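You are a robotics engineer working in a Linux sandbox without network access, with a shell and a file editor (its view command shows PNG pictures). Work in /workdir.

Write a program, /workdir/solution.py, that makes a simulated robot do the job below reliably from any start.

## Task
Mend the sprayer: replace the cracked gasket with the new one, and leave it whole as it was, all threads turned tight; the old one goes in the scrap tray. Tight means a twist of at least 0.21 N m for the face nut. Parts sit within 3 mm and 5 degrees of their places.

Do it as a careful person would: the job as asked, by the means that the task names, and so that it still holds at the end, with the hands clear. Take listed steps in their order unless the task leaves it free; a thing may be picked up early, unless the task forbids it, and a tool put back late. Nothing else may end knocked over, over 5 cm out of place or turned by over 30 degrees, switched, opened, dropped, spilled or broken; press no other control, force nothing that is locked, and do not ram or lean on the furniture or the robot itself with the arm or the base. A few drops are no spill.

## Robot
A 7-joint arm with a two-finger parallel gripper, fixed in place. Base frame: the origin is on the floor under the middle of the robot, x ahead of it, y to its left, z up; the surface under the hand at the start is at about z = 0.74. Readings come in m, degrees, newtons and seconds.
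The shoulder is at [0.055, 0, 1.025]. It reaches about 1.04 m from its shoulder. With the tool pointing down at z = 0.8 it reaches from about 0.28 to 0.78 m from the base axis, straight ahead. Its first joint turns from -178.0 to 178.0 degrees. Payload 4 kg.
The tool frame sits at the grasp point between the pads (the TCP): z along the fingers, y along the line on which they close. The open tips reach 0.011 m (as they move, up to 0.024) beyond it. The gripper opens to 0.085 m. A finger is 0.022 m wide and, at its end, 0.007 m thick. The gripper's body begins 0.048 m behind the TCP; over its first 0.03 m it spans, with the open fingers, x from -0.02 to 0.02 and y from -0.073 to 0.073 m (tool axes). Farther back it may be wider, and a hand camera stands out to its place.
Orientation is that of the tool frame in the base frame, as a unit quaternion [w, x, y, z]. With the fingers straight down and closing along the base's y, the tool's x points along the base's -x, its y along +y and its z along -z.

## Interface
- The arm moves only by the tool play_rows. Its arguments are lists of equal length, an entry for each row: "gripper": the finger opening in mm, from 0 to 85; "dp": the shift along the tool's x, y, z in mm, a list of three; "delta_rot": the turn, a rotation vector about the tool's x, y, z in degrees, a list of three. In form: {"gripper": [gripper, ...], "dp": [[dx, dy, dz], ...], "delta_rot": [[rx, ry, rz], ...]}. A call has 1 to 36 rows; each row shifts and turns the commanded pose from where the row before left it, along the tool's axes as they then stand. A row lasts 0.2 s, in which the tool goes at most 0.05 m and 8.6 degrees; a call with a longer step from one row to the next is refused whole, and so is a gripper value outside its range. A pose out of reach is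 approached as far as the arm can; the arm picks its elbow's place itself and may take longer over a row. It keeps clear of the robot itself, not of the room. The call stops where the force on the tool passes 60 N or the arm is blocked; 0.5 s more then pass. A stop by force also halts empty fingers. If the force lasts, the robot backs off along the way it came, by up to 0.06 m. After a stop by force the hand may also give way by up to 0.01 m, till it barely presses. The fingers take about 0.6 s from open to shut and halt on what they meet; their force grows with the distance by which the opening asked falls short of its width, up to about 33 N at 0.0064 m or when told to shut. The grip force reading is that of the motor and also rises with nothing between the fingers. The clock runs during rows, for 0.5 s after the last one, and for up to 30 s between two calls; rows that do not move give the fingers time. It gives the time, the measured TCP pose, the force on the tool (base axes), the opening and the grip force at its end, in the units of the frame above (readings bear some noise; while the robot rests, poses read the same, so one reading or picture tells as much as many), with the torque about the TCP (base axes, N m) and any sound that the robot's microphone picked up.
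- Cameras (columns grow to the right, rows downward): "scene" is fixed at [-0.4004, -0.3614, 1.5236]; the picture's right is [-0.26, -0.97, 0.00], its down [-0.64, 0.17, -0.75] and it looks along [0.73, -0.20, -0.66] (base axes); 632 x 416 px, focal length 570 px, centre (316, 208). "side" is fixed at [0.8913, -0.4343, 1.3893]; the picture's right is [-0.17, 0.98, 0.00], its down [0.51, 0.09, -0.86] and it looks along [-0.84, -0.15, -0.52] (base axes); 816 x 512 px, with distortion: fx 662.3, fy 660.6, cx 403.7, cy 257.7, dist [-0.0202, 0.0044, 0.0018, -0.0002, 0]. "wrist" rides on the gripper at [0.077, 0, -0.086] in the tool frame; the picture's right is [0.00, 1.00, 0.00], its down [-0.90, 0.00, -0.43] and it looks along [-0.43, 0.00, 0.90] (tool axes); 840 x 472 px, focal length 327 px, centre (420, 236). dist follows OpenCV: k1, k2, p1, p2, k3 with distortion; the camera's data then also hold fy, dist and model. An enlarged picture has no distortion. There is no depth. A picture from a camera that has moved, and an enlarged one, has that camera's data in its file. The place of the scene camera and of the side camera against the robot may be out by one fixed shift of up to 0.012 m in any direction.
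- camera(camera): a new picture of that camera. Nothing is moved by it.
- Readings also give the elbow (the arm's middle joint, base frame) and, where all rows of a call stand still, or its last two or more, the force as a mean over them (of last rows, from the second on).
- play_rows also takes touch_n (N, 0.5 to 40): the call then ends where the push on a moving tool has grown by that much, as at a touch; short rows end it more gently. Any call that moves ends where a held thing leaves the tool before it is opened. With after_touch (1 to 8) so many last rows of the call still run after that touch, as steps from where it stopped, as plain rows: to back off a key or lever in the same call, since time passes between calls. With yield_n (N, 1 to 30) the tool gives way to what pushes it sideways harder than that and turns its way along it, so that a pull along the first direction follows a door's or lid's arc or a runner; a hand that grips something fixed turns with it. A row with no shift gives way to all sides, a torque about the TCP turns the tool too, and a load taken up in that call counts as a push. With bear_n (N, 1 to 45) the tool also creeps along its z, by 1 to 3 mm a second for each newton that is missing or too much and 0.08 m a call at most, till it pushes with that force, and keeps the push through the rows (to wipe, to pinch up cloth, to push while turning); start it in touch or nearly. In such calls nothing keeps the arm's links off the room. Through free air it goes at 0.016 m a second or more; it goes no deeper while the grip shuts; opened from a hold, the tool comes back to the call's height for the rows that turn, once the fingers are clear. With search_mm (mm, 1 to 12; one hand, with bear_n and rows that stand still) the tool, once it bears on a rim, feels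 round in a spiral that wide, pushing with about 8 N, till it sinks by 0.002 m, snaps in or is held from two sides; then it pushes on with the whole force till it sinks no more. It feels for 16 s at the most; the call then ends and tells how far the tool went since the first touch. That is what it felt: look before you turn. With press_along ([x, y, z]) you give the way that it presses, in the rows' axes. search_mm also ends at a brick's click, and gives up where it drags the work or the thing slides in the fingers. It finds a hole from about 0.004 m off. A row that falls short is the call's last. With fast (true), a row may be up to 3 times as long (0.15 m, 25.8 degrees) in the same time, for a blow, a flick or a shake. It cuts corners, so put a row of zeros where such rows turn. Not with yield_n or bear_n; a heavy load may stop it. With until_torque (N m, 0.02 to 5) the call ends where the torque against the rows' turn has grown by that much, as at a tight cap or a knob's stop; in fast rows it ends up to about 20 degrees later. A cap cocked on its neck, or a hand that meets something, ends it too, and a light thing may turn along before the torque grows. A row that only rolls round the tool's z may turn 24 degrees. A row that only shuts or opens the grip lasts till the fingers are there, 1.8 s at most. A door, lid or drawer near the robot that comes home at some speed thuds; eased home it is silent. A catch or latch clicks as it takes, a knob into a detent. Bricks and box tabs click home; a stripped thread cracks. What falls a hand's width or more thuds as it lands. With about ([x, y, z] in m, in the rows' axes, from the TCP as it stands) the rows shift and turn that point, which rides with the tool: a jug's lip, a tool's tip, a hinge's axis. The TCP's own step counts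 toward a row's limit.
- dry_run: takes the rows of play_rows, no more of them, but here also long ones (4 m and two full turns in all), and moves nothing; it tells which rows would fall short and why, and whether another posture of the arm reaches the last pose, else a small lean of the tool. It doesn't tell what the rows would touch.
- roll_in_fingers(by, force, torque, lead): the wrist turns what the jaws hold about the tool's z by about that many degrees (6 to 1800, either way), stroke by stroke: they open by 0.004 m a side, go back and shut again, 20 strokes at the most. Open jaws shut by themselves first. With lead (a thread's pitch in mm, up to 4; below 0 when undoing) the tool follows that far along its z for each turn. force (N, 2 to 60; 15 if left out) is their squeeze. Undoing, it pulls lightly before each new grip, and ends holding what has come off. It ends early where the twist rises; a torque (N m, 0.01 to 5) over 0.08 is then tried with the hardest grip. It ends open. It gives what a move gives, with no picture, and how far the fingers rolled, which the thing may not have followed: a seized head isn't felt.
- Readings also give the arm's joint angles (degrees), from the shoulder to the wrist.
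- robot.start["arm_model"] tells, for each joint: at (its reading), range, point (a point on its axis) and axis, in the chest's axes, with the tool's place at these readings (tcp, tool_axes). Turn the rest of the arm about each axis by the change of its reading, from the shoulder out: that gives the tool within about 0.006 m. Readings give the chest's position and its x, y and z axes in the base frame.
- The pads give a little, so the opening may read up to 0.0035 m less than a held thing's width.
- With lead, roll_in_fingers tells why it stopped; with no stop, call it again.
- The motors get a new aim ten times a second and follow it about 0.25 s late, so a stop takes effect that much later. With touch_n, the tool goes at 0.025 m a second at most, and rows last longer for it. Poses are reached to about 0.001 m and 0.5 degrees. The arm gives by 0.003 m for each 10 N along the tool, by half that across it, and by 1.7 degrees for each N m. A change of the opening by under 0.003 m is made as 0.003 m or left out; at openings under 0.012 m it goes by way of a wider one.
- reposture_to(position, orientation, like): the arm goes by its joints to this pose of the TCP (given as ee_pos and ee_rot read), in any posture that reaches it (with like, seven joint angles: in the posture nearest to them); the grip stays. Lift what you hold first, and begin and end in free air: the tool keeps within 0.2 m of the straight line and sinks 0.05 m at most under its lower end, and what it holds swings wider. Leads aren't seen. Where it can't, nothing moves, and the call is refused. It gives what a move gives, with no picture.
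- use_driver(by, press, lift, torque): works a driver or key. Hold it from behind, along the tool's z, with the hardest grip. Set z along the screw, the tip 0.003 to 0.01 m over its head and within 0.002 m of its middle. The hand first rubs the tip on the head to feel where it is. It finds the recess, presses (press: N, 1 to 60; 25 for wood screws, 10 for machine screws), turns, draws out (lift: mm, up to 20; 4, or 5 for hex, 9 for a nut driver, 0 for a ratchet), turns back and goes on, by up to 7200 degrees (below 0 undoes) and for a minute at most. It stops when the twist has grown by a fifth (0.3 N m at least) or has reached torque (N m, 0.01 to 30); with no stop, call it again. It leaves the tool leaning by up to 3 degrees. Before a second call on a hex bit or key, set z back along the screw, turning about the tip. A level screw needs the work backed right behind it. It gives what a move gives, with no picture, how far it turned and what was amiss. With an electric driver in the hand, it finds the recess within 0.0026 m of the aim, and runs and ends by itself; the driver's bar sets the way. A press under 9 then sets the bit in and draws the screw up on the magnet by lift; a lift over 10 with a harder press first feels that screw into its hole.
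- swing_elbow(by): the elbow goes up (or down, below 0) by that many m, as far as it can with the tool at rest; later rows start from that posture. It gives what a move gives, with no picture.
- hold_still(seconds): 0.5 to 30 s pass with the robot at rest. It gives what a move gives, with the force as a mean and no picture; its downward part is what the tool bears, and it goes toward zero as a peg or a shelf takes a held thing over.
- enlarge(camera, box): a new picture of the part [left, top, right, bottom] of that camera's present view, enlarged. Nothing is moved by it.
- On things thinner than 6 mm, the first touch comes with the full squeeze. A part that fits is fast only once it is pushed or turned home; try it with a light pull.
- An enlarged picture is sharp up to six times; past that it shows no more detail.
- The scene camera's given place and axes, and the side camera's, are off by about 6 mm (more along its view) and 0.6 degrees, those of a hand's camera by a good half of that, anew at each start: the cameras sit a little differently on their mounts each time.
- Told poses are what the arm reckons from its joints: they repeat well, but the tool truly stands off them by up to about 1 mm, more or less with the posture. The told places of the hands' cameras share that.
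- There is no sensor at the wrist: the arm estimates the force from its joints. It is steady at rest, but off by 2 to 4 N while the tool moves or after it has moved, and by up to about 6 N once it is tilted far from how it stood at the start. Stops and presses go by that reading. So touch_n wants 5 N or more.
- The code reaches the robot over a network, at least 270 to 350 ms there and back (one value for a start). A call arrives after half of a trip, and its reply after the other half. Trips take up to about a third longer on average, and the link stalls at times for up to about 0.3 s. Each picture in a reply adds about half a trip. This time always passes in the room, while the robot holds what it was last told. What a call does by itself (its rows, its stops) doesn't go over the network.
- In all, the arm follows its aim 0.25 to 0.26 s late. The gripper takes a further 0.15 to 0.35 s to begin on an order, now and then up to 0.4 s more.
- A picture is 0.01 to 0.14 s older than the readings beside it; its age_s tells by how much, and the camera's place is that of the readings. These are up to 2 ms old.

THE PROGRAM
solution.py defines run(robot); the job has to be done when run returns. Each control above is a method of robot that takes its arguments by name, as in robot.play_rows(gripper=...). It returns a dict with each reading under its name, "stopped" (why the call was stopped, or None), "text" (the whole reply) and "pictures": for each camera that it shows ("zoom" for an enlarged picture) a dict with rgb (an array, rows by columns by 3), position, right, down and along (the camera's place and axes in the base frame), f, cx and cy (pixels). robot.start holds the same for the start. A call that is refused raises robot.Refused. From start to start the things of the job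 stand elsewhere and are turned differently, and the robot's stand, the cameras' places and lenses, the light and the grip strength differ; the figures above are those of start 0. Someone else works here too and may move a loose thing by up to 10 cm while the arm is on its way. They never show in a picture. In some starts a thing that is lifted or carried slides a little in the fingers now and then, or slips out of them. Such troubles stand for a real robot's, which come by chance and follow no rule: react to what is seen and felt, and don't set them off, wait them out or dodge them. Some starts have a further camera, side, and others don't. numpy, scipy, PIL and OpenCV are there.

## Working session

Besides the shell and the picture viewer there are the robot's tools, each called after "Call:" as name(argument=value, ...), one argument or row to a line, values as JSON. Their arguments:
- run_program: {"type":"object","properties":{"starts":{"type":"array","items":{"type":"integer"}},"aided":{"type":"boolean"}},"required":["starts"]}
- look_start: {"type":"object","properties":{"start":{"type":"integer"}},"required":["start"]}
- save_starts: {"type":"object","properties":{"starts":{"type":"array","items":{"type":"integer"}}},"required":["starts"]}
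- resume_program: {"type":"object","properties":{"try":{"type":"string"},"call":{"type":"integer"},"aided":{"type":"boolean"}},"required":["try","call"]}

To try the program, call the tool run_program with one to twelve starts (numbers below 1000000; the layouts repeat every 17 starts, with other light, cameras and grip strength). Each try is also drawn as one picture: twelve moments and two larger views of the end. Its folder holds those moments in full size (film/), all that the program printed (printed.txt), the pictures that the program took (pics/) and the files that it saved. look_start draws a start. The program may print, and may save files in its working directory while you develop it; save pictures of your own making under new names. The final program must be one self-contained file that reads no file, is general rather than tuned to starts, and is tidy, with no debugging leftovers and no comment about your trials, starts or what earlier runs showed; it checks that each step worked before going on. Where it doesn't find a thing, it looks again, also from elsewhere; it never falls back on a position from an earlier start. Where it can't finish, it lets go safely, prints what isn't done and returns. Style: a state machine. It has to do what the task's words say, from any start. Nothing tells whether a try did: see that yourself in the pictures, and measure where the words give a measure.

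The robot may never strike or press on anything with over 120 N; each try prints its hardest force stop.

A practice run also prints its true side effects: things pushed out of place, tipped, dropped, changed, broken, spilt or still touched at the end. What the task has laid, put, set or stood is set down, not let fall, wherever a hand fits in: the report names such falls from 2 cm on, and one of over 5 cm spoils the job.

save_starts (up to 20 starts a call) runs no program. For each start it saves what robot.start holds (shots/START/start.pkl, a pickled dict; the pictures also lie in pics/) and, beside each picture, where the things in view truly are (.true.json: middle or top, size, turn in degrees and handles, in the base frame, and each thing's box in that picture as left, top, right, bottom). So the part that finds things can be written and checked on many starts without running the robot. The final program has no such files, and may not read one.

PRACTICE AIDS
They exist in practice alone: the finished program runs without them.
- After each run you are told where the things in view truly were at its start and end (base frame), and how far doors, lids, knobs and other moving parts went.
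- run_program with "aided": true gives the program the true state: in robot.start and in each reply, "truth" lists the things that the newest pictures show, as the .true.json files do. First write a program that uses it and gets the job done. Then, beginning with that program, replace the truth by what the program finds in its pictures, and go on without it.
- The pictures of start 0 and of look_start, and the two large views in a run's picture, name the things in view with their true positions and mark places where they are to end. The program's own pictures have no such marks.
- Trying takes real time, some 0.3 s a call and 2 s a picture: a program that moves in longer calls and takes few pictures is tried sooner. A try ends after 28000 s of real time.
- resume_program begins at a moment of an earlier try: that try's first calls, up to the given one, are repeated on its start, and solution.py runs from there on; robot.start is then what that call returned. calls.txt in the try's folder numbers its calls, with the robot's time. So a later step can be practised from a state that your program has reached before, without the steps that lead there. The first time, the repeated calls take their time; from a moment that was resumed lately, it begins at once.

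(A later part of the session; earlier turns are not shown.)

```bash
cd /workdir; sed -n 900,1470p solution.py
```

```text
    RECOVER = auto()
    END = auto()


MAX_VISITS = 16     # of one state for one part
MAX_KNOCKS = 3
SLANT = 45          # the most that the hand leans


def grip_position(part, pose, axes):
    """Where the TCP goes so that the shut fingertips end just short of the part's far side.

    Slanting fingers take it with the corner that reaches farthest.
    """
    near = -pose.axis * np.sign(pose.axis @ axes[:, 2])
    half_tip = 0.011 * axes[:, 0] * np.sign(axes[:, 0] @ near)
    spare = 0.0015 + 0.5 * (part.thick - part.side)
    rise = min(half_tip @ near, part.side - spare - 0.005)
    aside = half_tip * (1 - (rise + 1e-9) / (half_tip @ near + 1e-9))
    tips = pose.centre + near * (spare + rise - part.thick / 2) + aside
    return tips - axes[:, 2] * finger_reach(2 * part.radius)


def resting(axis):
    """The axis that a part so turned is given on the bench: upright, on edge or upside down."""
    return UP if axis[2] > 0.3 else unit(axis * [1, 1, 0]) if axis[2] > -0.85 else -UP


class Job:
    """The state machine: each state is a method that returns the next state."""

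    def __init__(self, robot):
        self.robot = robot
        self.hand = Hand(robot)
        self.eye = Eye(robot, self.hand)
        self.bench = Bench()
        self.stack = list(WORN)     # what sits on the stem, from below
        self.poses = {}             # where each part was seen last
        self.part = None            # the part in work
        self.threaded = None        # the part that was last put on the stem without a mishap
        self.calibrated = self.scrapped = self.tight = self.inspected = False
        self.fallen = set()         # parts that may have tumbled
        self.failed = []            # poses of the hand that did not get through to a part or place
        self.aim_off = 0.0          # along the tool's x, against grips that come out off-centre
        self.visits = Counter()

    def run(self):
        state = State.SURVEY
        while state is not State.END:
            self.visits[state, self.part] += 1
            try:
                if self.visits[state, self.part] > MAX_VISITS or self.hand.knocks >= MAX_KNOCKS:
                    raise Impasse("too many attempts have failed")
                state = getattr(self, state.name.lower())()
            except (Mishap, Impasse, self.robot.Refused) as trouble:
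                print(f"{state.name}: {trouble}")
                state = State.END if isinstance(trouble, Impasse) else State.RECOVER
        self.withdraw()
        self.report()

    # ----- moving about

    @property
    def safe_z(self):
        """A height of the TCP at which the fingers and their load pass over the stem."""
        return self.bench.tip + 0.042

    def go(self, position, axes=None):
        axes = pointing_down(heading(position)) if axes is None else axes
        aslant = max(axes[2, 2], self.hand.axes[2, 2]) > -0.9
        self.hand.travel(position, axes, self.safe_z + 0.04 * aslant)

    def go_over(self, point):
        self.go(at_height(point, self.safe_z))

    def rise(self):
        self.hand.move(at_height(self.hand.position, max(self.safe_z, self.hand.position[2])))

    def look_out(self, direction):
        """Take up a high, outward-looking stand in this direction."""
        position = at_height(SHOULDER + 0.5 * level(direction), self.bench.z + 0.36)
        axes = leaning_out(position, pointing_down(direction), 30)
        swing = wrap(direction - heading(self.hand.position))
        if abs(swing) > 70:
            self.look_out(direction - np.copysign(min(abs(swing) / 2, 60), swing))
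        self.go(position, axes)
        if self.hand.contorted:
            self.hand.straighten()

    def look_round(self):
        """Take an overview, and bring the map of the bench and the tray's place up to date."""
        view = self.eye.overview()
        self.bench.update(view)
        self.bench.tray = find_tray(view, self.bench.z) or self.bench.tray
        return view

    def overviews(self, point):
        """Overviews from over a point, then from ever farther stands round the sprayer."""
        self.go_over(point)
        yield self.look_round()
        direction = heading(self.bench.stem)
        for distance, turn in ((0.64, 0), (0.6, 22), (0.6, -22), (0.45, 0)):
            self.go(at_height(SHOULDER + distance * level(direction + turn), self.bench.z + 0.3))
            yield self.look_round()
        for turn in (0, -20, 30):
            self.look_out(direction + turn)
            yield self.look_round()

    # ----- handling

    def clearest(self, part, centre, options):
        """Of these (cost, position, axes) for a hand at the part, the one with the most room."""
        options = [option for option in options if reachable(*option[1:], WRIST_TURN)]
        if not options:
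            self.failed.append((centre, np.zeros((3, 3))))
            raise Mishap(f"the hand cannot reach the {part.name}'s place")
        heights = self.bench.heights(part, centre)
        opening = 2 * part.radius + FINGER_ROOM
        outline = hand_points(opening, finger_reach(2 * part.radius))

        def cost(option):
            bias, position, axes = option
            points = position + outline @ axes.T
            clash = np.maximum(heights[cell_of(points)] - points[:, 2], 0).sum()
            failed = sum((np.abs((axes * tried).sum(0)) > 0.97).sum()
                         for there, tried in self.failed if apart(position, there) < 0.03)
            strain = max(wrist_angles(position, axes)[1] - 135, 0)
            return bias + 400 * clash + 10 * failed + strain / 3

        return min(options, key=cost)[1:]

    def plan_grip(self, part, pose):
        """The hand's pose for the grip. Taken aslant, a part that is not upright gets a quarter turn."""
        def facing(axis, turn=0.0, lean=0.0):
            return swung(UP, axis) @ pointing_down(heading(pose.centre) + turn) @ turned((0, 1, 0), lean)

        if self.bench.on_stem(part, pose.centre):
            return grip_position(part, pose, facing(pose.axis)), facing(pose.axis)
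        options = []
        for side, turn, lean in product((1, -1), range(-180, 180, 10), steps(SLANT, 5)):
            axes = facing(side * pose.axis, turn, lean)
            if angle_between(axes[:, 2], -UP) < SLANT + 4:
                tilt_left = angle_between(resting(pointing_down(0) @ (pose.axis @ axes)), UP)
                cost = abs(turn) / 60 + np.sqrt(abs(lean)) + tilt_left / 4
                options.append((cost, grip_position(part, pose, axes), axes))
        return self.clearest(part, pose.centre, options)

    def placing(self, centre, turn=0.0):
        """The hand's pose that brings its load to rest, as far as the arm reaches, with its middle here."""
        grip, axes = self.hand.grip, pointing_down(heading(centre) + turn)
        axes = swung(axes @ grip.axis, resting(axes @ grip.axis)) @ axes
        axes = within_reach(centre - axes @ grip.centre, axes)
        return centre - axes @ grip.centre, axes

    def settle(self, position, axes):
        """Take out what the hand stands beside this pose, by the camera's steadier reading."""
        self.eye.close_up(self.hand.position)
        if apart(self.hand.position, position) > 0.0003:
            self.hand.move(at_height(position, self.hand.position[2]), axes)

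    def look_again(self, part, pose):
        """From just over a loose part: its exact pose, and which way up it lies if it has fallen."""
        seen = self.eye.check(part, pose)
        if not seen and self.bench.overhang(part, pose.centre) > -0.02:
            return pose     # the sprayer hides it from here
        if not seen:
            raise Mishap(f"the {part.name} is no longer there")
        if part in self.fallen and part.marks and seen.tilt < 45 and self.eye.shows_underside(part, seen):
            return turned_over(part, seen)
        return seen

    def take_hold(self, part, pose):
        """Bring the open fingers down round the part and grip it."""
        hand = self.hand
        position, axes = self.plan_grip(part, pose)
        self.failed.append((position, axes))
        hand.opening = 2 * part.radius + FINGER_ROOM
        if not self.bench.on_stem(part, pose.centre):
            self.go(position + 0.05 * UP, axes)
            seen = self.look_again(part, pose)
            if seen.axis @ pose.axis < 0:
                self.failed.pop()
                return self.take_hold(part, seen)
            position, pose = position + seen.centre - pose.centre + self.aim_off * axes[:, 0], seen
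        self.go(position + 0.03 * UP, axes)
        if hand.move(position, axes, step=0.004, touch=8) and hand.position[2] > position[2] + 0.002:
            raise Mishap(f"the fingers met something on their way to the {part.name}")
        self.settle(position, axes)
        hand.grasp(part)
        hand.grip = Pose((pose.centre - position) @ axes, pose.axis @ axes)
        self.failed.pop()

    def lift(self):
        """Draw the load lightly up, off the stem or out from under the head; tells whether it came free."""
        hand, bench = self.hand, self.bench
        part, (centre, _) = hand.load, hand.held_pose()
        if bench.on_stem(part, centre):
            shift = max(bench.tip + part.thick / 2 + 0.004 - centre[2], 0.014) * UP
        else:
            overhang = max(bench.overhang(part, centre), 0.0) * (centre[2] < bench.head)
            shift = 0.025 * UP + overhang * unit(at_height(centre - bench.stem, 0.0))
        if hand.move(hand.position + shift, step=0.004, touch=12):
            return False
        if part in self.stack:
            self.stack.remove(part)
        return True

    def set_down(self, floor):
        """Lay the load on this point, let go and see that it lies there."""
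        part, hand = self.hand.load, self.hand
        rest = Pose(floor, resting(pointing_down(0) @ hand.grip.axis))
        centre = floor + UP * (part.radius if rest.on_edge else part.thick / 2)

        def option(turn):
            position, axes = self.placing(centre, turn)
            askew = abs(angle_between(axes @ hand.grip.axis, UP) - rest.tilt)
            return askew + (abs(abs(turn) - 90) / 5 if rest.on_edge else abs(turn) / 60), position, axes

        position, axes = self.clearest(part, centre, [option(turn) for turn in steps(120, 15)])
        self.failed.append((position, axes))
        self.go(position + 0.035 * UP, axes)
        self.eye.check_grip()
        hand.move(centre - axes @ hand.grip.centre - 0.002 * UP, axes, step=0.002, touch=6)
        held = hand.held_pose()
        if held.centre[2] > centre[2] + 0.012:
            raise Mishap(f"something is in the way of the {part.name}")
        self.failed.pop()
        self.poses[part] = Pose(at_height(held.centre, centre[2]), resting(held.axis))
        self.bench.occupy(part, held.centre)
        hand.release(part)
        hand.move(hand.position + 0.05 * UP)
        pose = self.eye.check(part, self.poses[part], 0.008)
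        if not pose:
            raise Mishap(f"the {part.name} does not lie where it was put")
        self.poses[part] = pose

    # ----- judging

    @property
    def building(self):
        """Whether the part in work is the next to go on the stem."""
        return self.scrapped and self.part in MENDED[len(self.stack):][:1]

    def seated(self, part, pose):
        """Whether this pose, if there is one, is the part's place on the stem."""
        if not pose:
            return False
        seat, play = self.bench.seat(part), 0.001 if part is NUT else 0.0018
        return apart(pose.centre, seat) < 0.002 and abs(pose.centre[2] - seat[2]) < play and pose.tilt < 3

    def well_held(self):
        """Whether the load sits so that it can go on the stem; the nut must turn about the tool's axis."""
        (x, _, z), lean = self.hand.grip.centre, angle_between(self.hand.grip.axis, -UP)
        depth = finger_reach(self.hand.gap) - z
        if self.part is NUT:
            return abs(x) < 0.0008 and lean < 2.5 and 0.001 < depth < 0.007
        return abs(x) < 0.009 and lean < 15 and depth < self.part.thick / 2 + 0.002

    # ----- searching

    def see_on_stem(self, part):
        """From over the sprayer: the part's pose if it is anywhere on the stem, else None."""
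        self.hand.opening = max(self.hand.opening, 0.06)
        self.go_over(self.bench.stem)
        seat = self.bench.seat(part)
        view = self.eye.close_up(seat + 0.006 * UP, 0.046)
        play, heights = part.circles[0] - 0.003, np.arange(-0.002, self.bench.tip + 0.012 - seat[2], 0.0015)
        pose = (fit_part(view, part, around(view, seat, 0.002, 0.004))
                or fit_part(view, part, seat + lattice(steps(play, 0.002), steps(play, 0.002), heights),
                            LEANS[:19], 10, 0.002))
        return pose if pose and self.bench.on_stem(part, pose.centre) else None

    def trust(self, fit, earlier):
        """How far a fit is believed: more if earlier views agree, less if the hand has failed there.

        The tray's wall looks much like a part on edge.
        """
        centre, tray = fit.pose.centre, self.bench.tray
        agreeing = sum(np.linalg.norm(other.pose.centre - centre) < 0.007 for other in earlier)
        failures = sum(apart(centre, there) < 0.03 for there, _ in self.failed)
        wall = bool(fit.pose.on_edge and tray and abs(tray.margin(centre)) < 0.025)
        return fit.edges + 0.15 * min(agreeing, 2) - 0.1 * failures - 0.25 * wall

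    def locate(self, part):
        """Look for a part where it was last, then on the stem, then all over the bench."""
        last = self.poses.get(part)
        self.hand.opening = WIDE_OPEN
        if last and not self.bench.on_stem(part, last.centre):
            self.go_over(last.centre)
            self.look_round()
            pose = self.eye.check(part, last, 0.01)
        else:
            pose = self.see_on_stem(part)
        if pose:
            return pose
        earlier, best = [], LIKELY
        for view in self.overviews(last.centre if last else self.bench.stem):
            fits = [self.eye.search(part, *candidate) for candidate in self.bench.candidates(view, part)]
            for fit in filter(None, fits):
                if self.trust(fit, earlier) > best:
                    best, pose = self.trust(fit, earlier), fit.pose
            if best > SURE:
                return pose
            earlier += filter(None, fits)
        return self.see_on_stem(part) or pose

    # ----- states

    def survey(self):
        """Find the sprayer with the wrist camera, looking first where the fixed cameras show blue."""
        top = self.bench.head + FACE.seat + FACE.thick
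        hints = [heading(centre) for name, picture in self.robot.start["pictures"].items() if name != "wrist"
                 for centre in sightings(View(picture, wood_tint(picture["rgb"])), FACE, top, 1)]
        for direction in hints + [heading(self.hand.position) + turn for turn in (0, 35, -35, 70)]:
            self.look_out(direction)
            self.eye.wood = None
            view = self.look_round()
            for centre in sightings(view, FACE, top, 4):
                close = self.eye.close_up(centre, 0.05)
                pose = close and fit_part(close, FACE, around(close, centre, 0.01, 0.02), tilt_play=1)
                if pose and pose.tilt < 5 and abs(pose.centre[2] - centre[2]) < 0.025:
                    self.bench.stem = close.on_plane(close.project(pose.centre), centre[2])
                    for gasket in sightings(view, NEW, self.bench.z + TRAY_RIM, 1):
                        self.poses[NEW] = Pose(gasket, UP)
                    return State.CALIBRATE
        return State.END

    def calibrate(self):
        """See the nut from six stands and feel its top: that fixes the camera's mount and the stem."""
        hand, bench, stands, seen = self.hand, self.bench, [], []
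        self.eye.mount = np.zeros(6)
        for turn, height in ((-80, 0.04), (0, 0.04), (80, 0.04), (80, 0.0), (-80, 0.0), (0, 0.0)):
            self.go(at_height(bench.stem, self.safe_z + height), pointing_down(heading(bench.stem) + turn))
            view = self.eye.close_up(bench.seat(NUT))
            pose = fit_part(view, NUT, around(view, bench.seat(NUT), 0.014, 0.02), tilt_play=0.2)
            if pose:
                stands.append((view.origin, view.axes))
                seen.append(view.local(pose.centre))
        if len(seen) < 5:
            raise Mishap("the nut was not seen from all sides")
        _, bench.stem, _ = solve_mount(stands, seen, bench.seat(NUT)[2])
        hand.fingers(0.0)
        hand.move(bench.seat(NUT) + (NUT.thick / 2 + finger_reach(0.0) + 0.012) * UP)
        if not hand.sink(0.03):
            raise Mishap("the top of the nut was not felt")
        self.eye.close_up(bench.seat(NUT))
        bench.z = hand.position[2] - finger_reach(0.0) - NUT.thick - NUT.seat - HEAD_HEIGHT
        self.rise()
        self.eye.mount, bench.stem, misfit = solve_mount(stands, seen, bench.seat(NUT)[2])
        if misfit > 2.5:
            raise Mishap("the views of the nut do not agree")
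        self.poses.update({part: Pose(bench.seat(part), UP) for part in WORN})
        hand.fingers(WIDE_OPEN)
        self.go(at_height(bench.stem - 0.06 * level(heading(bench.stem)), bench.z + 0.3))
        bench.find_lever(self.look_round())
        self.calibrated = True
        return State.NEXT

    def next(self):
        """Choose the part to work on from how far the job is."""
        if OLD in self.stack:
            self.part = self.stack[-1]
        elif not self.scrapped:
            self.part = OLD
        elif len(self.stack) < len(MENDED):
            self.part = MENDED[len(self.stack)]
        else:
            return State.INSPECT if self.tight else State.TIGHTEN
        return State.FIND

    def find(self):
        """Locate the part in work, and choose from where it is what is done with it."""
        part = self.part
        pose = self.locate(part)
        if not pose:
            raise Impasse(f"the {part.name} is nowhere to be seen")
        self.poses[part] = pose
        if not self.bench.on_stem(part, pose.centre):
            return State.PICK
        if self.building and self.seated(part, pose) and part is self.threaded:
            self.stack.append(part)
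            return State.NEXT
        if part is not NUT:
            return State.PICK
        return State.SCREW if self.building and pose.tilt < 3 else State.UNSCREW

    def unscrew(self):
        """Undo the nut by the length of its thread, until a light pull takes it off the stem."""
        hand, pose = self.hand, Pose(at_height(self.bench.stem, self.poses[NUT].centre[2]), UP)
        thread = self.bench.seat(NUT)[2] + THREAD_LENGTH - pose.centre[2]
        self.take_hold(NUT, pose)
        if thread < PITCH:
            if self.lift():
                return State.CARRY
            hand.release(NUT)
            self.take_hold(NUT, pose)
        if "still held" in hand.roll(-max(thread, PITCH), force=30, torque=1.0):
            hand.load = NUT
            if self.lift():
                return State.CARRY
        hand.release(NUT)
        return State.FIND

    def pick(self):
        """Grip the part and lift it clear."""
        self.take_hold(self.part, self.poses[self.part])
        if not self.lift():
            self.hand.release(self.part)
            raise Mishap(f"the {self.part.name} is caught")
        return State.CARRY

    def carry(self):
        """See that the part is in the hand, and choose where it goes."""
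        seen = self.eye.check_grip()
        if seen and self.well_held():
            return State.SCRAP if self.part is OLD else State.FIT if self.building else State.PARK
        off = self.hand.grip.centre[0]
        if seen and self.building and abs(off) < 0.002:
            self.aim_off = np.clip(self.aim_off + 0.6 * off, -0.001, 0.001)
        return State.PARK

    def park(self):
        """Lay the part on bare wood near the sprayer."""
        gasket = self.poses[NEW].centre if NEW in self.poses and NEW not in self.stack else None
        aslant = angle_between(self.hand.grip.axis, -UP) > 25
        cost = self.bench.free_places(gasket, aslant)
        for there, _ in self.failed:
            cost[apart(CELLS, there) < 0.05] = np.inf
        if np.isinf(cost.min()):
            self.look_out(heading(self.bench.stem))
            self.look_round()
            return State.PARK
        place = at_height(CELLS.reshape(-1, 2)[cost.argmin()], self.bench.z)
        self.go_over(place)
        self.look_round()
        if np.isinf(self.bench.free_places(gasket, aslant)[cell_of(place)]):
            return State.PARK
        self.set_down(place)
        return State.NEXT if self.poses[self.part].tilt < 45 else State.FIND

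    def scrap(self):
        """Lay the cracked gasket in the middle of the tray."""
        bench = self.bench
        last, bench.tray = bench.tray, None
        for _ in self.overviews(last.centre - 0.02 * level(heading(last.centre)) if last else bench.stem):
            if bench.tray:
                break
        if not bench.tray:
            raise Impasse("the tray is nowhere to be seen")
        if apart(bench.tray.centre, self.hand.position) > 0.05:
            return State.SCRAP
        self.set_down(bench.tray.centre)
        self.look_round()
        self.scrapped = bench.tray.margin(self.poses[OLD].centre) > OLD.radius
        return State.NEXT

    def fit(self):
        """Thread the part on the stem and lower it as far as it goes."""
        part, hand, bench = self.part, self.hand, self.bench
        over = at_height(bench.stem, bench.tip + part.thick / 2 + 0.006)
        for height in (0.012, 0.0, 0.0, 0.0):
            self.go(*self.placing(over + height * UP))
            if not self.eye.check_grip() or not self.well_held():
                return State.PARK
            if height == 0 and apart(hand.held_pose().centre, over) < 0.0004:
                break
        home = bench.seat(part) + THREAD_LENGTH * UP * (part is NUT)
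        if not hand.move(*self.placing(home + 0.009 * UP), step=0.002, touch=6):
            self.settle(*self.placing(home))
            hand.move(*self.placing(home - 0.003 * UP), step=0.002, touch=6)
        if hand.held_pose().centre[2] > home[2] + 0.003:
            hand.pause(8, bear_n=8, search_mm=3, press_along=(-UP @ hand.axes).tolist())
        if hand.held_pose().centre[2] - part.thick / 2 > bench.tip - 0.002:
            raise Mishap(f"the {part.name} did not go on the stem")
        self.poses[part], self.threaded = hand.held_pose(), part
        if part is NUT:
            return State.SCREW
        hand.release(part)
        return State.FIND

    def screw(self):
        """Run the nut down its thread."""
        hand, self.threaded = self.hand, NUT
        if not hand.load:
            self.take_hold(NUT, Pose(at_height(self.bench.stem, self.poses[NUT].centre[2]), UP))
            hand.sink(0.003)
        hand.roll(THREAD_LENGTH + 0.0015, force=25, torque=0.35)
        hand.release(NUT)
        before, self.poses[NUT] = self.poses[NUT], self.see_on_stem(NUT) or self.poses[NUT]
        stuck = before.centre[2] - self.poses[NUT].centre[2] < PITCH / 2
        return State.UNSCREW if stuck and not self.seated(NUT, self.poses[NUT]) else State.FIND

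    def tighten(self):
        """Turn the nut on until it stays behind and its corners wedge the fingers apart.

        The highest twist that it bears meanwhile is set against the reading of the open hand.
        """
        hand = self.hand
        self.take_hold(NUT, Pose(self.bench.seat(NUT), UP))
        twists, gaps = np.array([(hand.turn(3), hand.gap) for _ in range(30)]).T
        hand.release(NUT)
        idle = np.mean([hand.turn(3) for _ in range(6)])
        twist = np.convolve(twists, np.ones(4) / 4, "valid").max() - idle
        wedged = (gaps - np.minimum.accumulate(gaps)).max() > 0.001
        print(f"TIGHTEN: the nut bears {twist:.2f} N m")
        self.tight = wedged and twist > TIGHT + 0.12
        return State.NEXT

    def inspect(self):
        """A last look at the sprayer and into the tray."""
        if not all(self.seated(part, self.locate(part)) for part in (NUT, FACE)):
            return State.END
        pose = self.locate(OLD)
        self.scrapped = bool(pose) and self.bench.tray.margin(pose.centre) > OLD.radius
        self.inspected = self.scrapped
        return State.END if self.scrapped else State.NEXT

    def recover(self):
        """Get the hand clear, then take the work up again from what is seen."""
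        hand, self.threaded = self.hand, None
        self.fallen.add(self.part)
        if hand.load and not self.lift():
            hand.release(hand.load)
        if not hand.load:
            hand.fingers(max(hand.gap, 2 * self.part.radius + FINGER_ROOM) if self.part else WIDE_OPEN)
        self.rise()
        hand.raise_elbow()
        if hand.contorted:
            self.look_out(heading(hand.position))
        if not self.calibrated:
            return State.SURVEY
        if hand.load:
            return State.CARRY
        return State.NEXT if len(self.stack) == len(MENDED) and self.scrapped else State.FIND

    # ----- the end

    def lay_down(self):
        """The last resort for a load: lower it where it is until it rests, and let go."""
        hand = self.hand
        hand.sink(hand.held_pose().centre[2] - self.bench.z)
        hand.release(hand.load)

    def stand_clear(self):
        hand = self.hand
        hand.fingers(max(hand.gap, 0.07))
        hand.move(at_height(hand.position, max(hand.position[2], self.safe_z + 0.08)))

    def withdraw(self):
        """Lay down what is still held and take the open hand up and away."""
        for step in (self.park, self.park, self.park, self.lay_down, self.stand_clear):
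            try:
                if self.hand.load or step == self.stand_clear:
                    step()
            except (Mishap, Impasse, self.robot.Refused) as trouble:
                print(f"END: {trouble}")

    def report(self):
        undone = [] if self.scrapped else ["the cracked gasket is not in the scrap tray"]
        fitted = [] if OLD in self.stack else self.stack
        undone += [f"the {part.name} is not fitted" for part in MENDED if part not in fitted]
        undone += [] if self.tight else ["the nut is not tightened"]
        undone += [] if self.inspected or undone else ["the last look did not show every part in its place"]
        print("Not done: " + "; ".join(undone) + "." if undone else "Done: the sprayer is mended.")


def run(robot):
    Job(robot).run()
```

Call:
run_program(
  starts=[800,801,802,803,804,805,806,807,808,809,810,811],
  aided=false,
)

```text
start 800: the program ran to its end; ended at 890 s after 295 calls; force stops 0; side effects: none; picture: runs/055_start800/film.png
truly, at the start (base frame, m): new gasket middle [0.096, -0.495, 0.76], turned 157.0 degrees; flow disc middle [0.3, -0.615, 0.852], turned -180.0 degrees; spray face middle [0.3, -0.615, 0.864], turned -180.0 degrees; face nut middle [0.3, -0.615, 0.878], turned -180.0 degrees; cracked gasket middle [0.3, -0.615, 0.844], turned -180.0 degrees; scrap top [0.058, -0.707, 0.744], turned -163.0 degrees
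truly, at the end (base frame, m): new gasket middle [0.3, -0.615, 0.844], turned 173.0 degrees; flow disc middle [0.3, -0.615, 0.852], turned -179.0 degrees; spray face middle [0.3, -0.614, 0.864], turned -178.0 degrees; face nut middle [0.3, -0.615, 0.878], turned -176.0 degrees; cracked gasket middle [0.06, -0.709, 0.748], turned 159.0 degrees; scrap top [0.058, -0.708, 0.744], turned -163.0 degrees; scrap tray middle [0.058, -0.708, 0.752], turned -163.0 degrees; gasket peg middle [0.096, -0.495, 0.753], turned 157.0 degrees; leaflet middle [0.272, -0.935, 0.873], turned 177.0 degrees
PARK: the face nut slipped out of the fingers
TIGHTEN: the nut bears 0.70 N m
Done: the sprayer is mended.

start 801: the program ran to its end; ended at 799 s after 270 calls; force stops 0; side effects: none; picture: runs/055_start801/film.png
truly, at the start (base frame, m): new gasket middle [0.043, -0.556, 0.76], turned 168.0 degrees; flow disc middle [0.25, -0.615, 0.852], turned -180.0 degrees; spray face middle [0.25, -0.615, 0.864], turned -180.0 degrees; face nut middle [0.25, -0.615, 0.878], turned -180.0 degrees; cracked gasket middle [0.25, -0.615, 0.844], turned -180.0 degrees; scrap top [0.015, -0.722, 0.744], turned 175.0 degrees; gasket peg middle [0.043, -0.556, 0.753], turned 168.0 degrees
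truly, at the end (base frame, m): new gasket middle [0.25, -0.616, 0.844], turned -175.0 degrees; flow disc middle [0.25, -0.615, 0.852], turned 179.0 degrees; spray face middle [0.25, -0.616, 0.864], turned 179.0 degrees; face nut middle [0.25, -0.615, 0.878], turned -177.0 degrees; cracked gasket middle [0.017, -0.723, 0.748], turned -171.0 degrees; scrap top [0.015, -0.722, 0.744], turned 175.0 degrees; scrap tray middle [0.015, -0.722, 0.752], turned 175.0 degrees; gasket peg middle [0.043, -0.556, 0.753], turned 168.0 degrees; leaflet middle [0.337, -0.864, 0.873], turned 172.0 degrees
TIGHTEN: the nut bears 0.65 N m
Done: the sprayer is mended.

start 802: the program ran to its end; ended at 875 s after 302 calls; force stops 0; side effects: none; picture: runs/055_start802/film.png
truly, at the start (base frame, m): new gasket middle [0.267, -0.503, 0.76], turned -176.0 degrees; flow disc middle [0.35, -0.615, 0.852], turned -180.0 degrees; spray face middle [0.35, -0.615, 0.864], turned -180.0 degrees; face nut middle [0.35, -0.615, 0.878], turned -180.0 degrees; cracked gasket middle [0.35, -0.615, 0.844], turned -180.0 degrees; scrap top [0.179, -0.649, 0.744], turned 163.0 degrees
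truly, at the end (base frame, m): new gasket middle [0.35, -0.616, 0.844], turned -174.0 degrees; flow disc middle [0.349, -0.615, 0.852], turned -180.0 degrees; spray face middle [0.35, -0.616, 0.864], turned -180.0 degrees; face nut middle [0.35, -0.615, 0.878], turned -8.0 degrees; cracked gasket middle [0.178, -0.649, 0.748], turned 166.0 degrees; scrap top [0.179, -0.649, 0.744], turned 163.0 degrees; scrap tray middle [0.179, -0.649, 0.752], turned 163.0 degrees; leaflet middle [0.273, -0.883, 0.873], turned -175.0 degrees; gasket peg middle [0.267, -0.503, 0.753], turned -176.0 degrees
PARK: the spray face slipped out of the fingers
FIT: the face nut slipped out of the fingers
TIGHTEN: the nut bears 0.63 N m
Done: the sprayer is mended.

start 803: the program ran to its end; ended at 826 s after 264 calls; force stops 0; side effects: none; picture: runs/055_start803/film.png
truly, at the start (base frame, m): new gasket middle [0.186, -0.565, 0.76], turned 160.0 degrees; flow disc middle [0.35, -0.615, 0.852], turned -180.0 degrees; spray face middle [0.35, -0.615, 0.864], turned -180.0 degrees; face nut middle [0.35, -0.615, 0.878], turned -180.0 degrees; cracked gasket middle [0.35, -0.615, 0.844], turned -180.0 degrees; scrap top [0.081, -0.702, 0.744], turned -178.0 degrees
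truly, at the end (base frame, m): new gasket middle [0.35, -0.615, 0.844], turned 171.0 degrees; flow disc middle [0.35, -0.615, 0.852], turned 178.0 degrees; spray face middle [0.35, -0.615, 0.864], turned 178.0 degrees; face nut middle [0.35, -0.615, 0.878], turned -171.0 degrees; cracked gasket middle [0.082, -0.702, 0.748], turned 157.0 degrees; scrap top [0.082, -0.703, 0.744], turned -178.0 degrees; scrap tray middle [0.082, -0.703, 0.752], turned -178.0 degrees; gasket peg middle [0.186, -0.565, 0.753], turned 160.0 degrees; leaflet middle [0.247, -0.901, 0.873], turned 176.0 degrees
TIGHTEN: the nut bears 0.62 N m
Done: the sprayer is mended.

start 804: the program ran to its end; ended at 815 s after 263 calls; force stops 0; side effects: none; picture: runs/055_start804/film.png
truly, at the start (base frame, m): new gasket middle [0.323, -0.481, 0.76], turned -115.0 degrees; flow disc middle [0.505, -0.506, 0.852], turned -135.0 degrees; spray face middle [0.505, -0.506, 0.864], turned -135.0 degrees; face nut middle [0.505, -0.506, 0.878], turned -135.0 degrees; cracked gasket middle [0.505, -0.506, 0.844], turned -135.0 degrees; scrap top [0.366, -0.69, 0.744], turned -109.0 degrees; gasket peg middle [0.323, -0.481, 0.753], turned -115.0 degrees
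truly, at the end (base frame, m): new gasket middle [0.506, -0.505, 0.844], turned -104.0 degrees; flow disc middle [0.506, -0.506, 0.852], turned -137.0 degrees; spray face middle [0.506, -0.505, 0.864], turned -136.0 degrees; face nut middle [0.505, -0.506, 0.878], turned -126.0 degrees; cracked gasket middle [0.368, -0.691, 0.748], turned -152.0 degrees; scrap top [0.366, -0.69, 0.744], turned -109.0 degrees; scrap tray middle [0.366, -0.69, 0.752], turned -109.0 degrees; leaflet middle [0.598, -0.788, 0.873], turned -136.0 degrees; gasket peg middle [0.323, -0.481, 0.753], turned -115.0 degrees
TIGHTEN: the nut bears 0.71 N m
Done: the sprayer is mended.

start 805: the program ran to its end; ended at 878 s after 291 calls; force stops 0; side effects: none; picture: runs/055_start805/film.png
truly, at the start (base frame, m): new gasket middle [0.032, -0.564, 0.76], turned -163.0 degrees; flow disc middle [0.3, -0.615, 0.852], turned -180.0 degrees; spray face middle [0.3, -0.615, 0.864], turned -180.0 degrees; face nut middle [0.3, -0.615, 0.878], turned -180.0 degrees; cracked gasket middle [0.3, -0.615, 0.844], turned -180.0 degrees; scrap top [0.07, -0.695, 0.744], turned 180.0 degrees
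truly, at the end (base frame, m): new gasket middle [0.3, -0.616, 0.844], turned -140.0 degrees; flow disc middle [0.3, -0.615, 0.852], turned 179.0 degrees; spray face middle [0.3, -0.615, 0.864], turned 171.0 degrees; face nut middle [0.3, -0.615, 0.878], turned 7.0 degrees; cracked gasket middle [0.07, -0.695, 0.748], turned 160.0 degrees; scrap top [0.07, -0.695, 0.744], turned -180.0 degrees; scrap tray middle [0.07, -0.695, 0.752], turned -180.0 degrees; gasket peg middle [0.032, -0.564, 0.753], turned -163.0 degrees; leaflet middle [0.323, -0.873, 0.873], turned 177.0 degrees
PICK: the fingers met something on their way to the spray face
TIGHTEN: the nut bears 0.44 N m
Done: the sprayer is mended.

start 806: the program ran to its end; ended at 819 s after 259 calls; force stops 0; side effects: none; picture: runs/055_start806/film.png
truly, at the start (base frame, m): new gasket middle [0.13, -0.492, 0.76], turned 176.0 degrees; flow disc middle [0.2, -0.615, 0.852], turned -180.0 degrees; spray face middle [0.2, -0.615, 0.864], turned -180.0 degrees; face nut middle [0.2, -0.615, 0.878], turned -180.0 degrees; cracked gasket middle [0.2, -0.615, 0.844], turned -180.0 degrees; scrap top [-0.019, -0.642, 0.744], turned -173.0 degrees; gasket peg middle [0.13, -0.492, 0.753], turned 176.0 degrees
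truly, at the end (base frame, m): new gasket middle [0.2, -0.616, 0.844], turned 179.0 degrees; flow disc middle [0.199, -0.615, 0.852], turned 177.0 degrees; spray face middle [0.2, -0.616, 0.864], turned 177.0 degrees; face nut middle [0.2, -0.615, 0.878], turned 178.0 degrees; cracked gasket middle [-0.017, -0.645, 0.748], turned 161.0 degrees; scrap top [-0.019, -0.643, 0.744], turned -173.0 degrees; scrap tray middle [-0.019, -0.643, 0.752], turned -173.0 degrees; gasket peg middle [0.13, -0.492, 0.753], turned 176.0 degrees; leaflet middle [0.111, -0.903, 0.873], turned -178.0 degrees
TIGHTEN: the nut bears 0.68 N m
Done: the sprayer is mended.

start 807: the program ran to its end; ended at 808 s after 266 calls; force stops 0; side effects: none; picture: runs/055_start807/film.png
truly, at the start (base frame, m): new gasket middle [0.121, -0.527, 0.76], turned -165.0 degrees; flow disc middle [0.3, -0.615, 0.852], turned -180.0 degrees; spray face middle [0.3, -0.615, 0.864], turned -180.0 degrees; face nut middle [0.3, -0.615, 0.878], turned -180.0 degrees; cracked gasket middle [0.3, -0.615, 0.844], turned -180.0 degrees; scrap top [0.034, -0.69, 0.744], turned 164.0 degrees
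truly, at the end (base frame, m): new gasket middle [0.3, -0.615, 0.844], turned -151.0 degrees; flow disc middle [0.299, -0.615, 0.852], turned 179.0 degrees; spray face middle [0.3, -0.615, 0.864], turned 179.0 degrees; face nut middle [0.3, -0.615, 0.878], turned -173.0 degrees; cracked gasket middle [0.034, -0.691, 0.748], turned 157.0 degrees; scrap top [0.034, -0.69, 0.744], turned 164.0 degrees; scrap tray middle [0.034, -0.69, 0.752], turned 164.0 degrees; gasket peg middle [0.121, -0.527, 0.753], turned -165.0 degrees; leaflet middle [0.424, -0.81, 0.873], turned -171.0 degrees
TIGHTEN: the nut bears 0.60 N m
Done: the sprayer is mended.

start 808: the program ran to its end; ended at 878 s after 295 calls; force stops 0; side effects: none; picture: runs/055_start808/film.png
truly, at the start (base frame, m): new gasket middle [-0.005, -0.545, 0.76], turned 180.0 degrees; flow disc middle [0.2, -0.615, 0.852], turned -180.0 degrees; spray face middle [0.2, -0.615, 0.864], turned -180.0 degrees; face nut middle [0.2, -0.615, 0.878], turned -180.0 degrees; cracked gasket middle [0.2, -0.615, 0.844], turned -180.0 degrees; scrap top [0.01, -0.704, 0.744], turned -164.0 degrees
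truly, at the end (base frame, m): new gasket middle [0.201, -0.615, 0.844], turned -161.0 degrees; flow disc middle [0.2, -0.616, 0.852], turned 177.0 degrees; spray face middle [0.2, -0.615, 0.864], turned 177.0 degrees; face nut middle [0.2, -0.615, 0.878], turned -1.0 degrees; cracked gasket middle [0.01, -0.707, 0.748], turned 161.0 degrees; scrap top [0.01, -0.704, 0.744], turned -164.0 degrees; scrap tray middle [0.01, -0.704, 0.752], turned -164.0 degrees; gasket peg middle [-0.005, -0.545, 0.753], turned 180.0 degrees; leaflet middle [0.244, -0.919, 0.873], turned -173.0 degrees
TIGHTEN: the nut bears 0.48 N m
Done: the sprayer is mended.

start 809: the program ran to its end; ended at 885 s after 289 calls; force stops 0; side effects: none; picture: runs/055_start809/film.png
truly, at the start (base frame, m): new gasket middle [0.149, -0.503, 0.76], turned 141.0 degrees; flow disc middle [0.3, -0.615, 0.852], turned -180.0 degrees; spray face middle [0.3, -0.615, 0.864], turned -180.0 degrees; face nut middle [0.3, -0.615, 0.878], turned -180.0 degrees; cracked gasket middle [0.3, -0.615, 0.844], turned -180.0 degrees; scrap top [0.025, -0.691, 0.744], turned -152.0 degrees; gasket peg middle [0.149, -0.503, 0.753], turned 141.0 degrees
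truly, at the end (base frame, m): new gasket middle [0.301, -0.615, 0.844], turned 152.0 degrees; flow disc middle [0.301, -0.615, 0.852], turned 178.0 degrees; spray face middle [0.301, -0.615, 0.864], turned 169.0 degrees; face nut middle [0.3, -0.615, 0.878], turned -14.0 degrees; cracked gasket middle [0.024, -0.691, 0.748], turned 156.0 degrees; scrap top [0.025, -0.691, 0.744], turned -152.0 degrees; scrap tray middle [0.025, -0.691, 0.752], turned -152.0 degrees; gasket peg middle [0.149, -0.503, 0.753], turned 141.0 degrees; leaflet middle [0.404, -0.797, 0.873], turned -170.0 degrees
PICK: the fingers did not close on the spray face
TIGHTEN: the nut bears 0.65 N m
Done: the sprayer is mended.

start 810: the program ran to its end; ended at 923 s after 316 calls; force stops 0; side effects: none; picture: runs/055_start810/film.png
truly, at the start (base frame, m): new gasket middle [0.355, -0.547, 0.76], turned -103.0 degrees; flow disc middle [0.576, -0.435, 0.852], turned -135.0 degrees; spray face middle [0.576, -0.435, 0.864], turned -135.0 degrees; face nut middle [0.576, -0.435, 0.878], turned -135.0 degrees; cracked gasket middle [0.576, -0.435, 0.844], turned -135.0 degrees; scrap top [0.453, -0.669, 0.744], turned -132.0 degrees
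truly, at the end (base frame, m): new gasket middle [0.576, -0.435, 0.844], turned -84.0 degrees; flow disc middle [0.576, -0.436, 0.852], turned -137.0 degrees; spray face middle [0.577, -0.435, 0.864], turned -116.0 degrees; face nut middle [0.576, -0.435, 0.878], turned 17.0 degrees; cracked gasket middle [0.456, -0.674, 0.748], turned -155.0 degrees; scrap top [0.453, -0.67, 0.744], turned -132.0 degrees; scrap tray middle [0.453, -0.67, 0.752], turned -132.0 degrees; gasket peg middle [0.354, -0.547, 0.753], turned -103.0 degrees; leaflet middle [0.758, -0.663, 0.873], turned -136.0 degrees
PARK: the spray face slipped out of the fingers
PARK: the spray face slipped out of the fingers
TIGHTEN: the nut bears 0.70 N m
Done: the sprayer is mended.

start 811: the program ran to its end; ended at 836 s after 273 calls; force stops 0; side effects: none; picture: runs/055_start811/film.png
truly, at the start (base frame, m): new gasket middle [0.049, -0.536, 0.76], turned 152.0 degrees; flow disc middle [0.3, -0.615, 0.852], turned -180.0 degrees; spray face middle [0.3, -0.615, 0.864], turned -180.0 degrees; face nut middle [0.3, -0.615, 0.878], turned -180.0 degrees; cracked gasket middle [0.3, -0.615, 0.844], turned -180.0 degrees; scrap top [0.039, -0.733, 0.744], turned 146.0 degrees; gasket peg middle [0.049, -0.536, 0.753], turned 152.0 degrees
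truly, at the end (base frame, m): new gasket middle [0.301, -0.615, 0.844], turned 173.0 degrees; flow disc middle [0.3, -0.616, 0.852], turned 179.0 degrees; spray face middle [0.301, -0.615, 0.864], turned 179.0 degrees; face nut middle [0.3, -0.615, 0.878], turned -173.0 degrees; cracked gasket middle [0.039, -0.735, 0.748], turned 158.0 degrees; scrap top [0.039, -0.733, 0.744], turned 146.0 degrees; scrap tray middle [0.039, -0.733, 0.752], turned 146.0 degrees; gasket peg middle [0.049, -0.536, 0.753], turned 152.0 degrees; leaflet middle [0.396, -0.863, 0.873], turned -171.0 degrees
TIGHTEN: the nut bears 0.72 N m
Done: the sprayer is mended.
```

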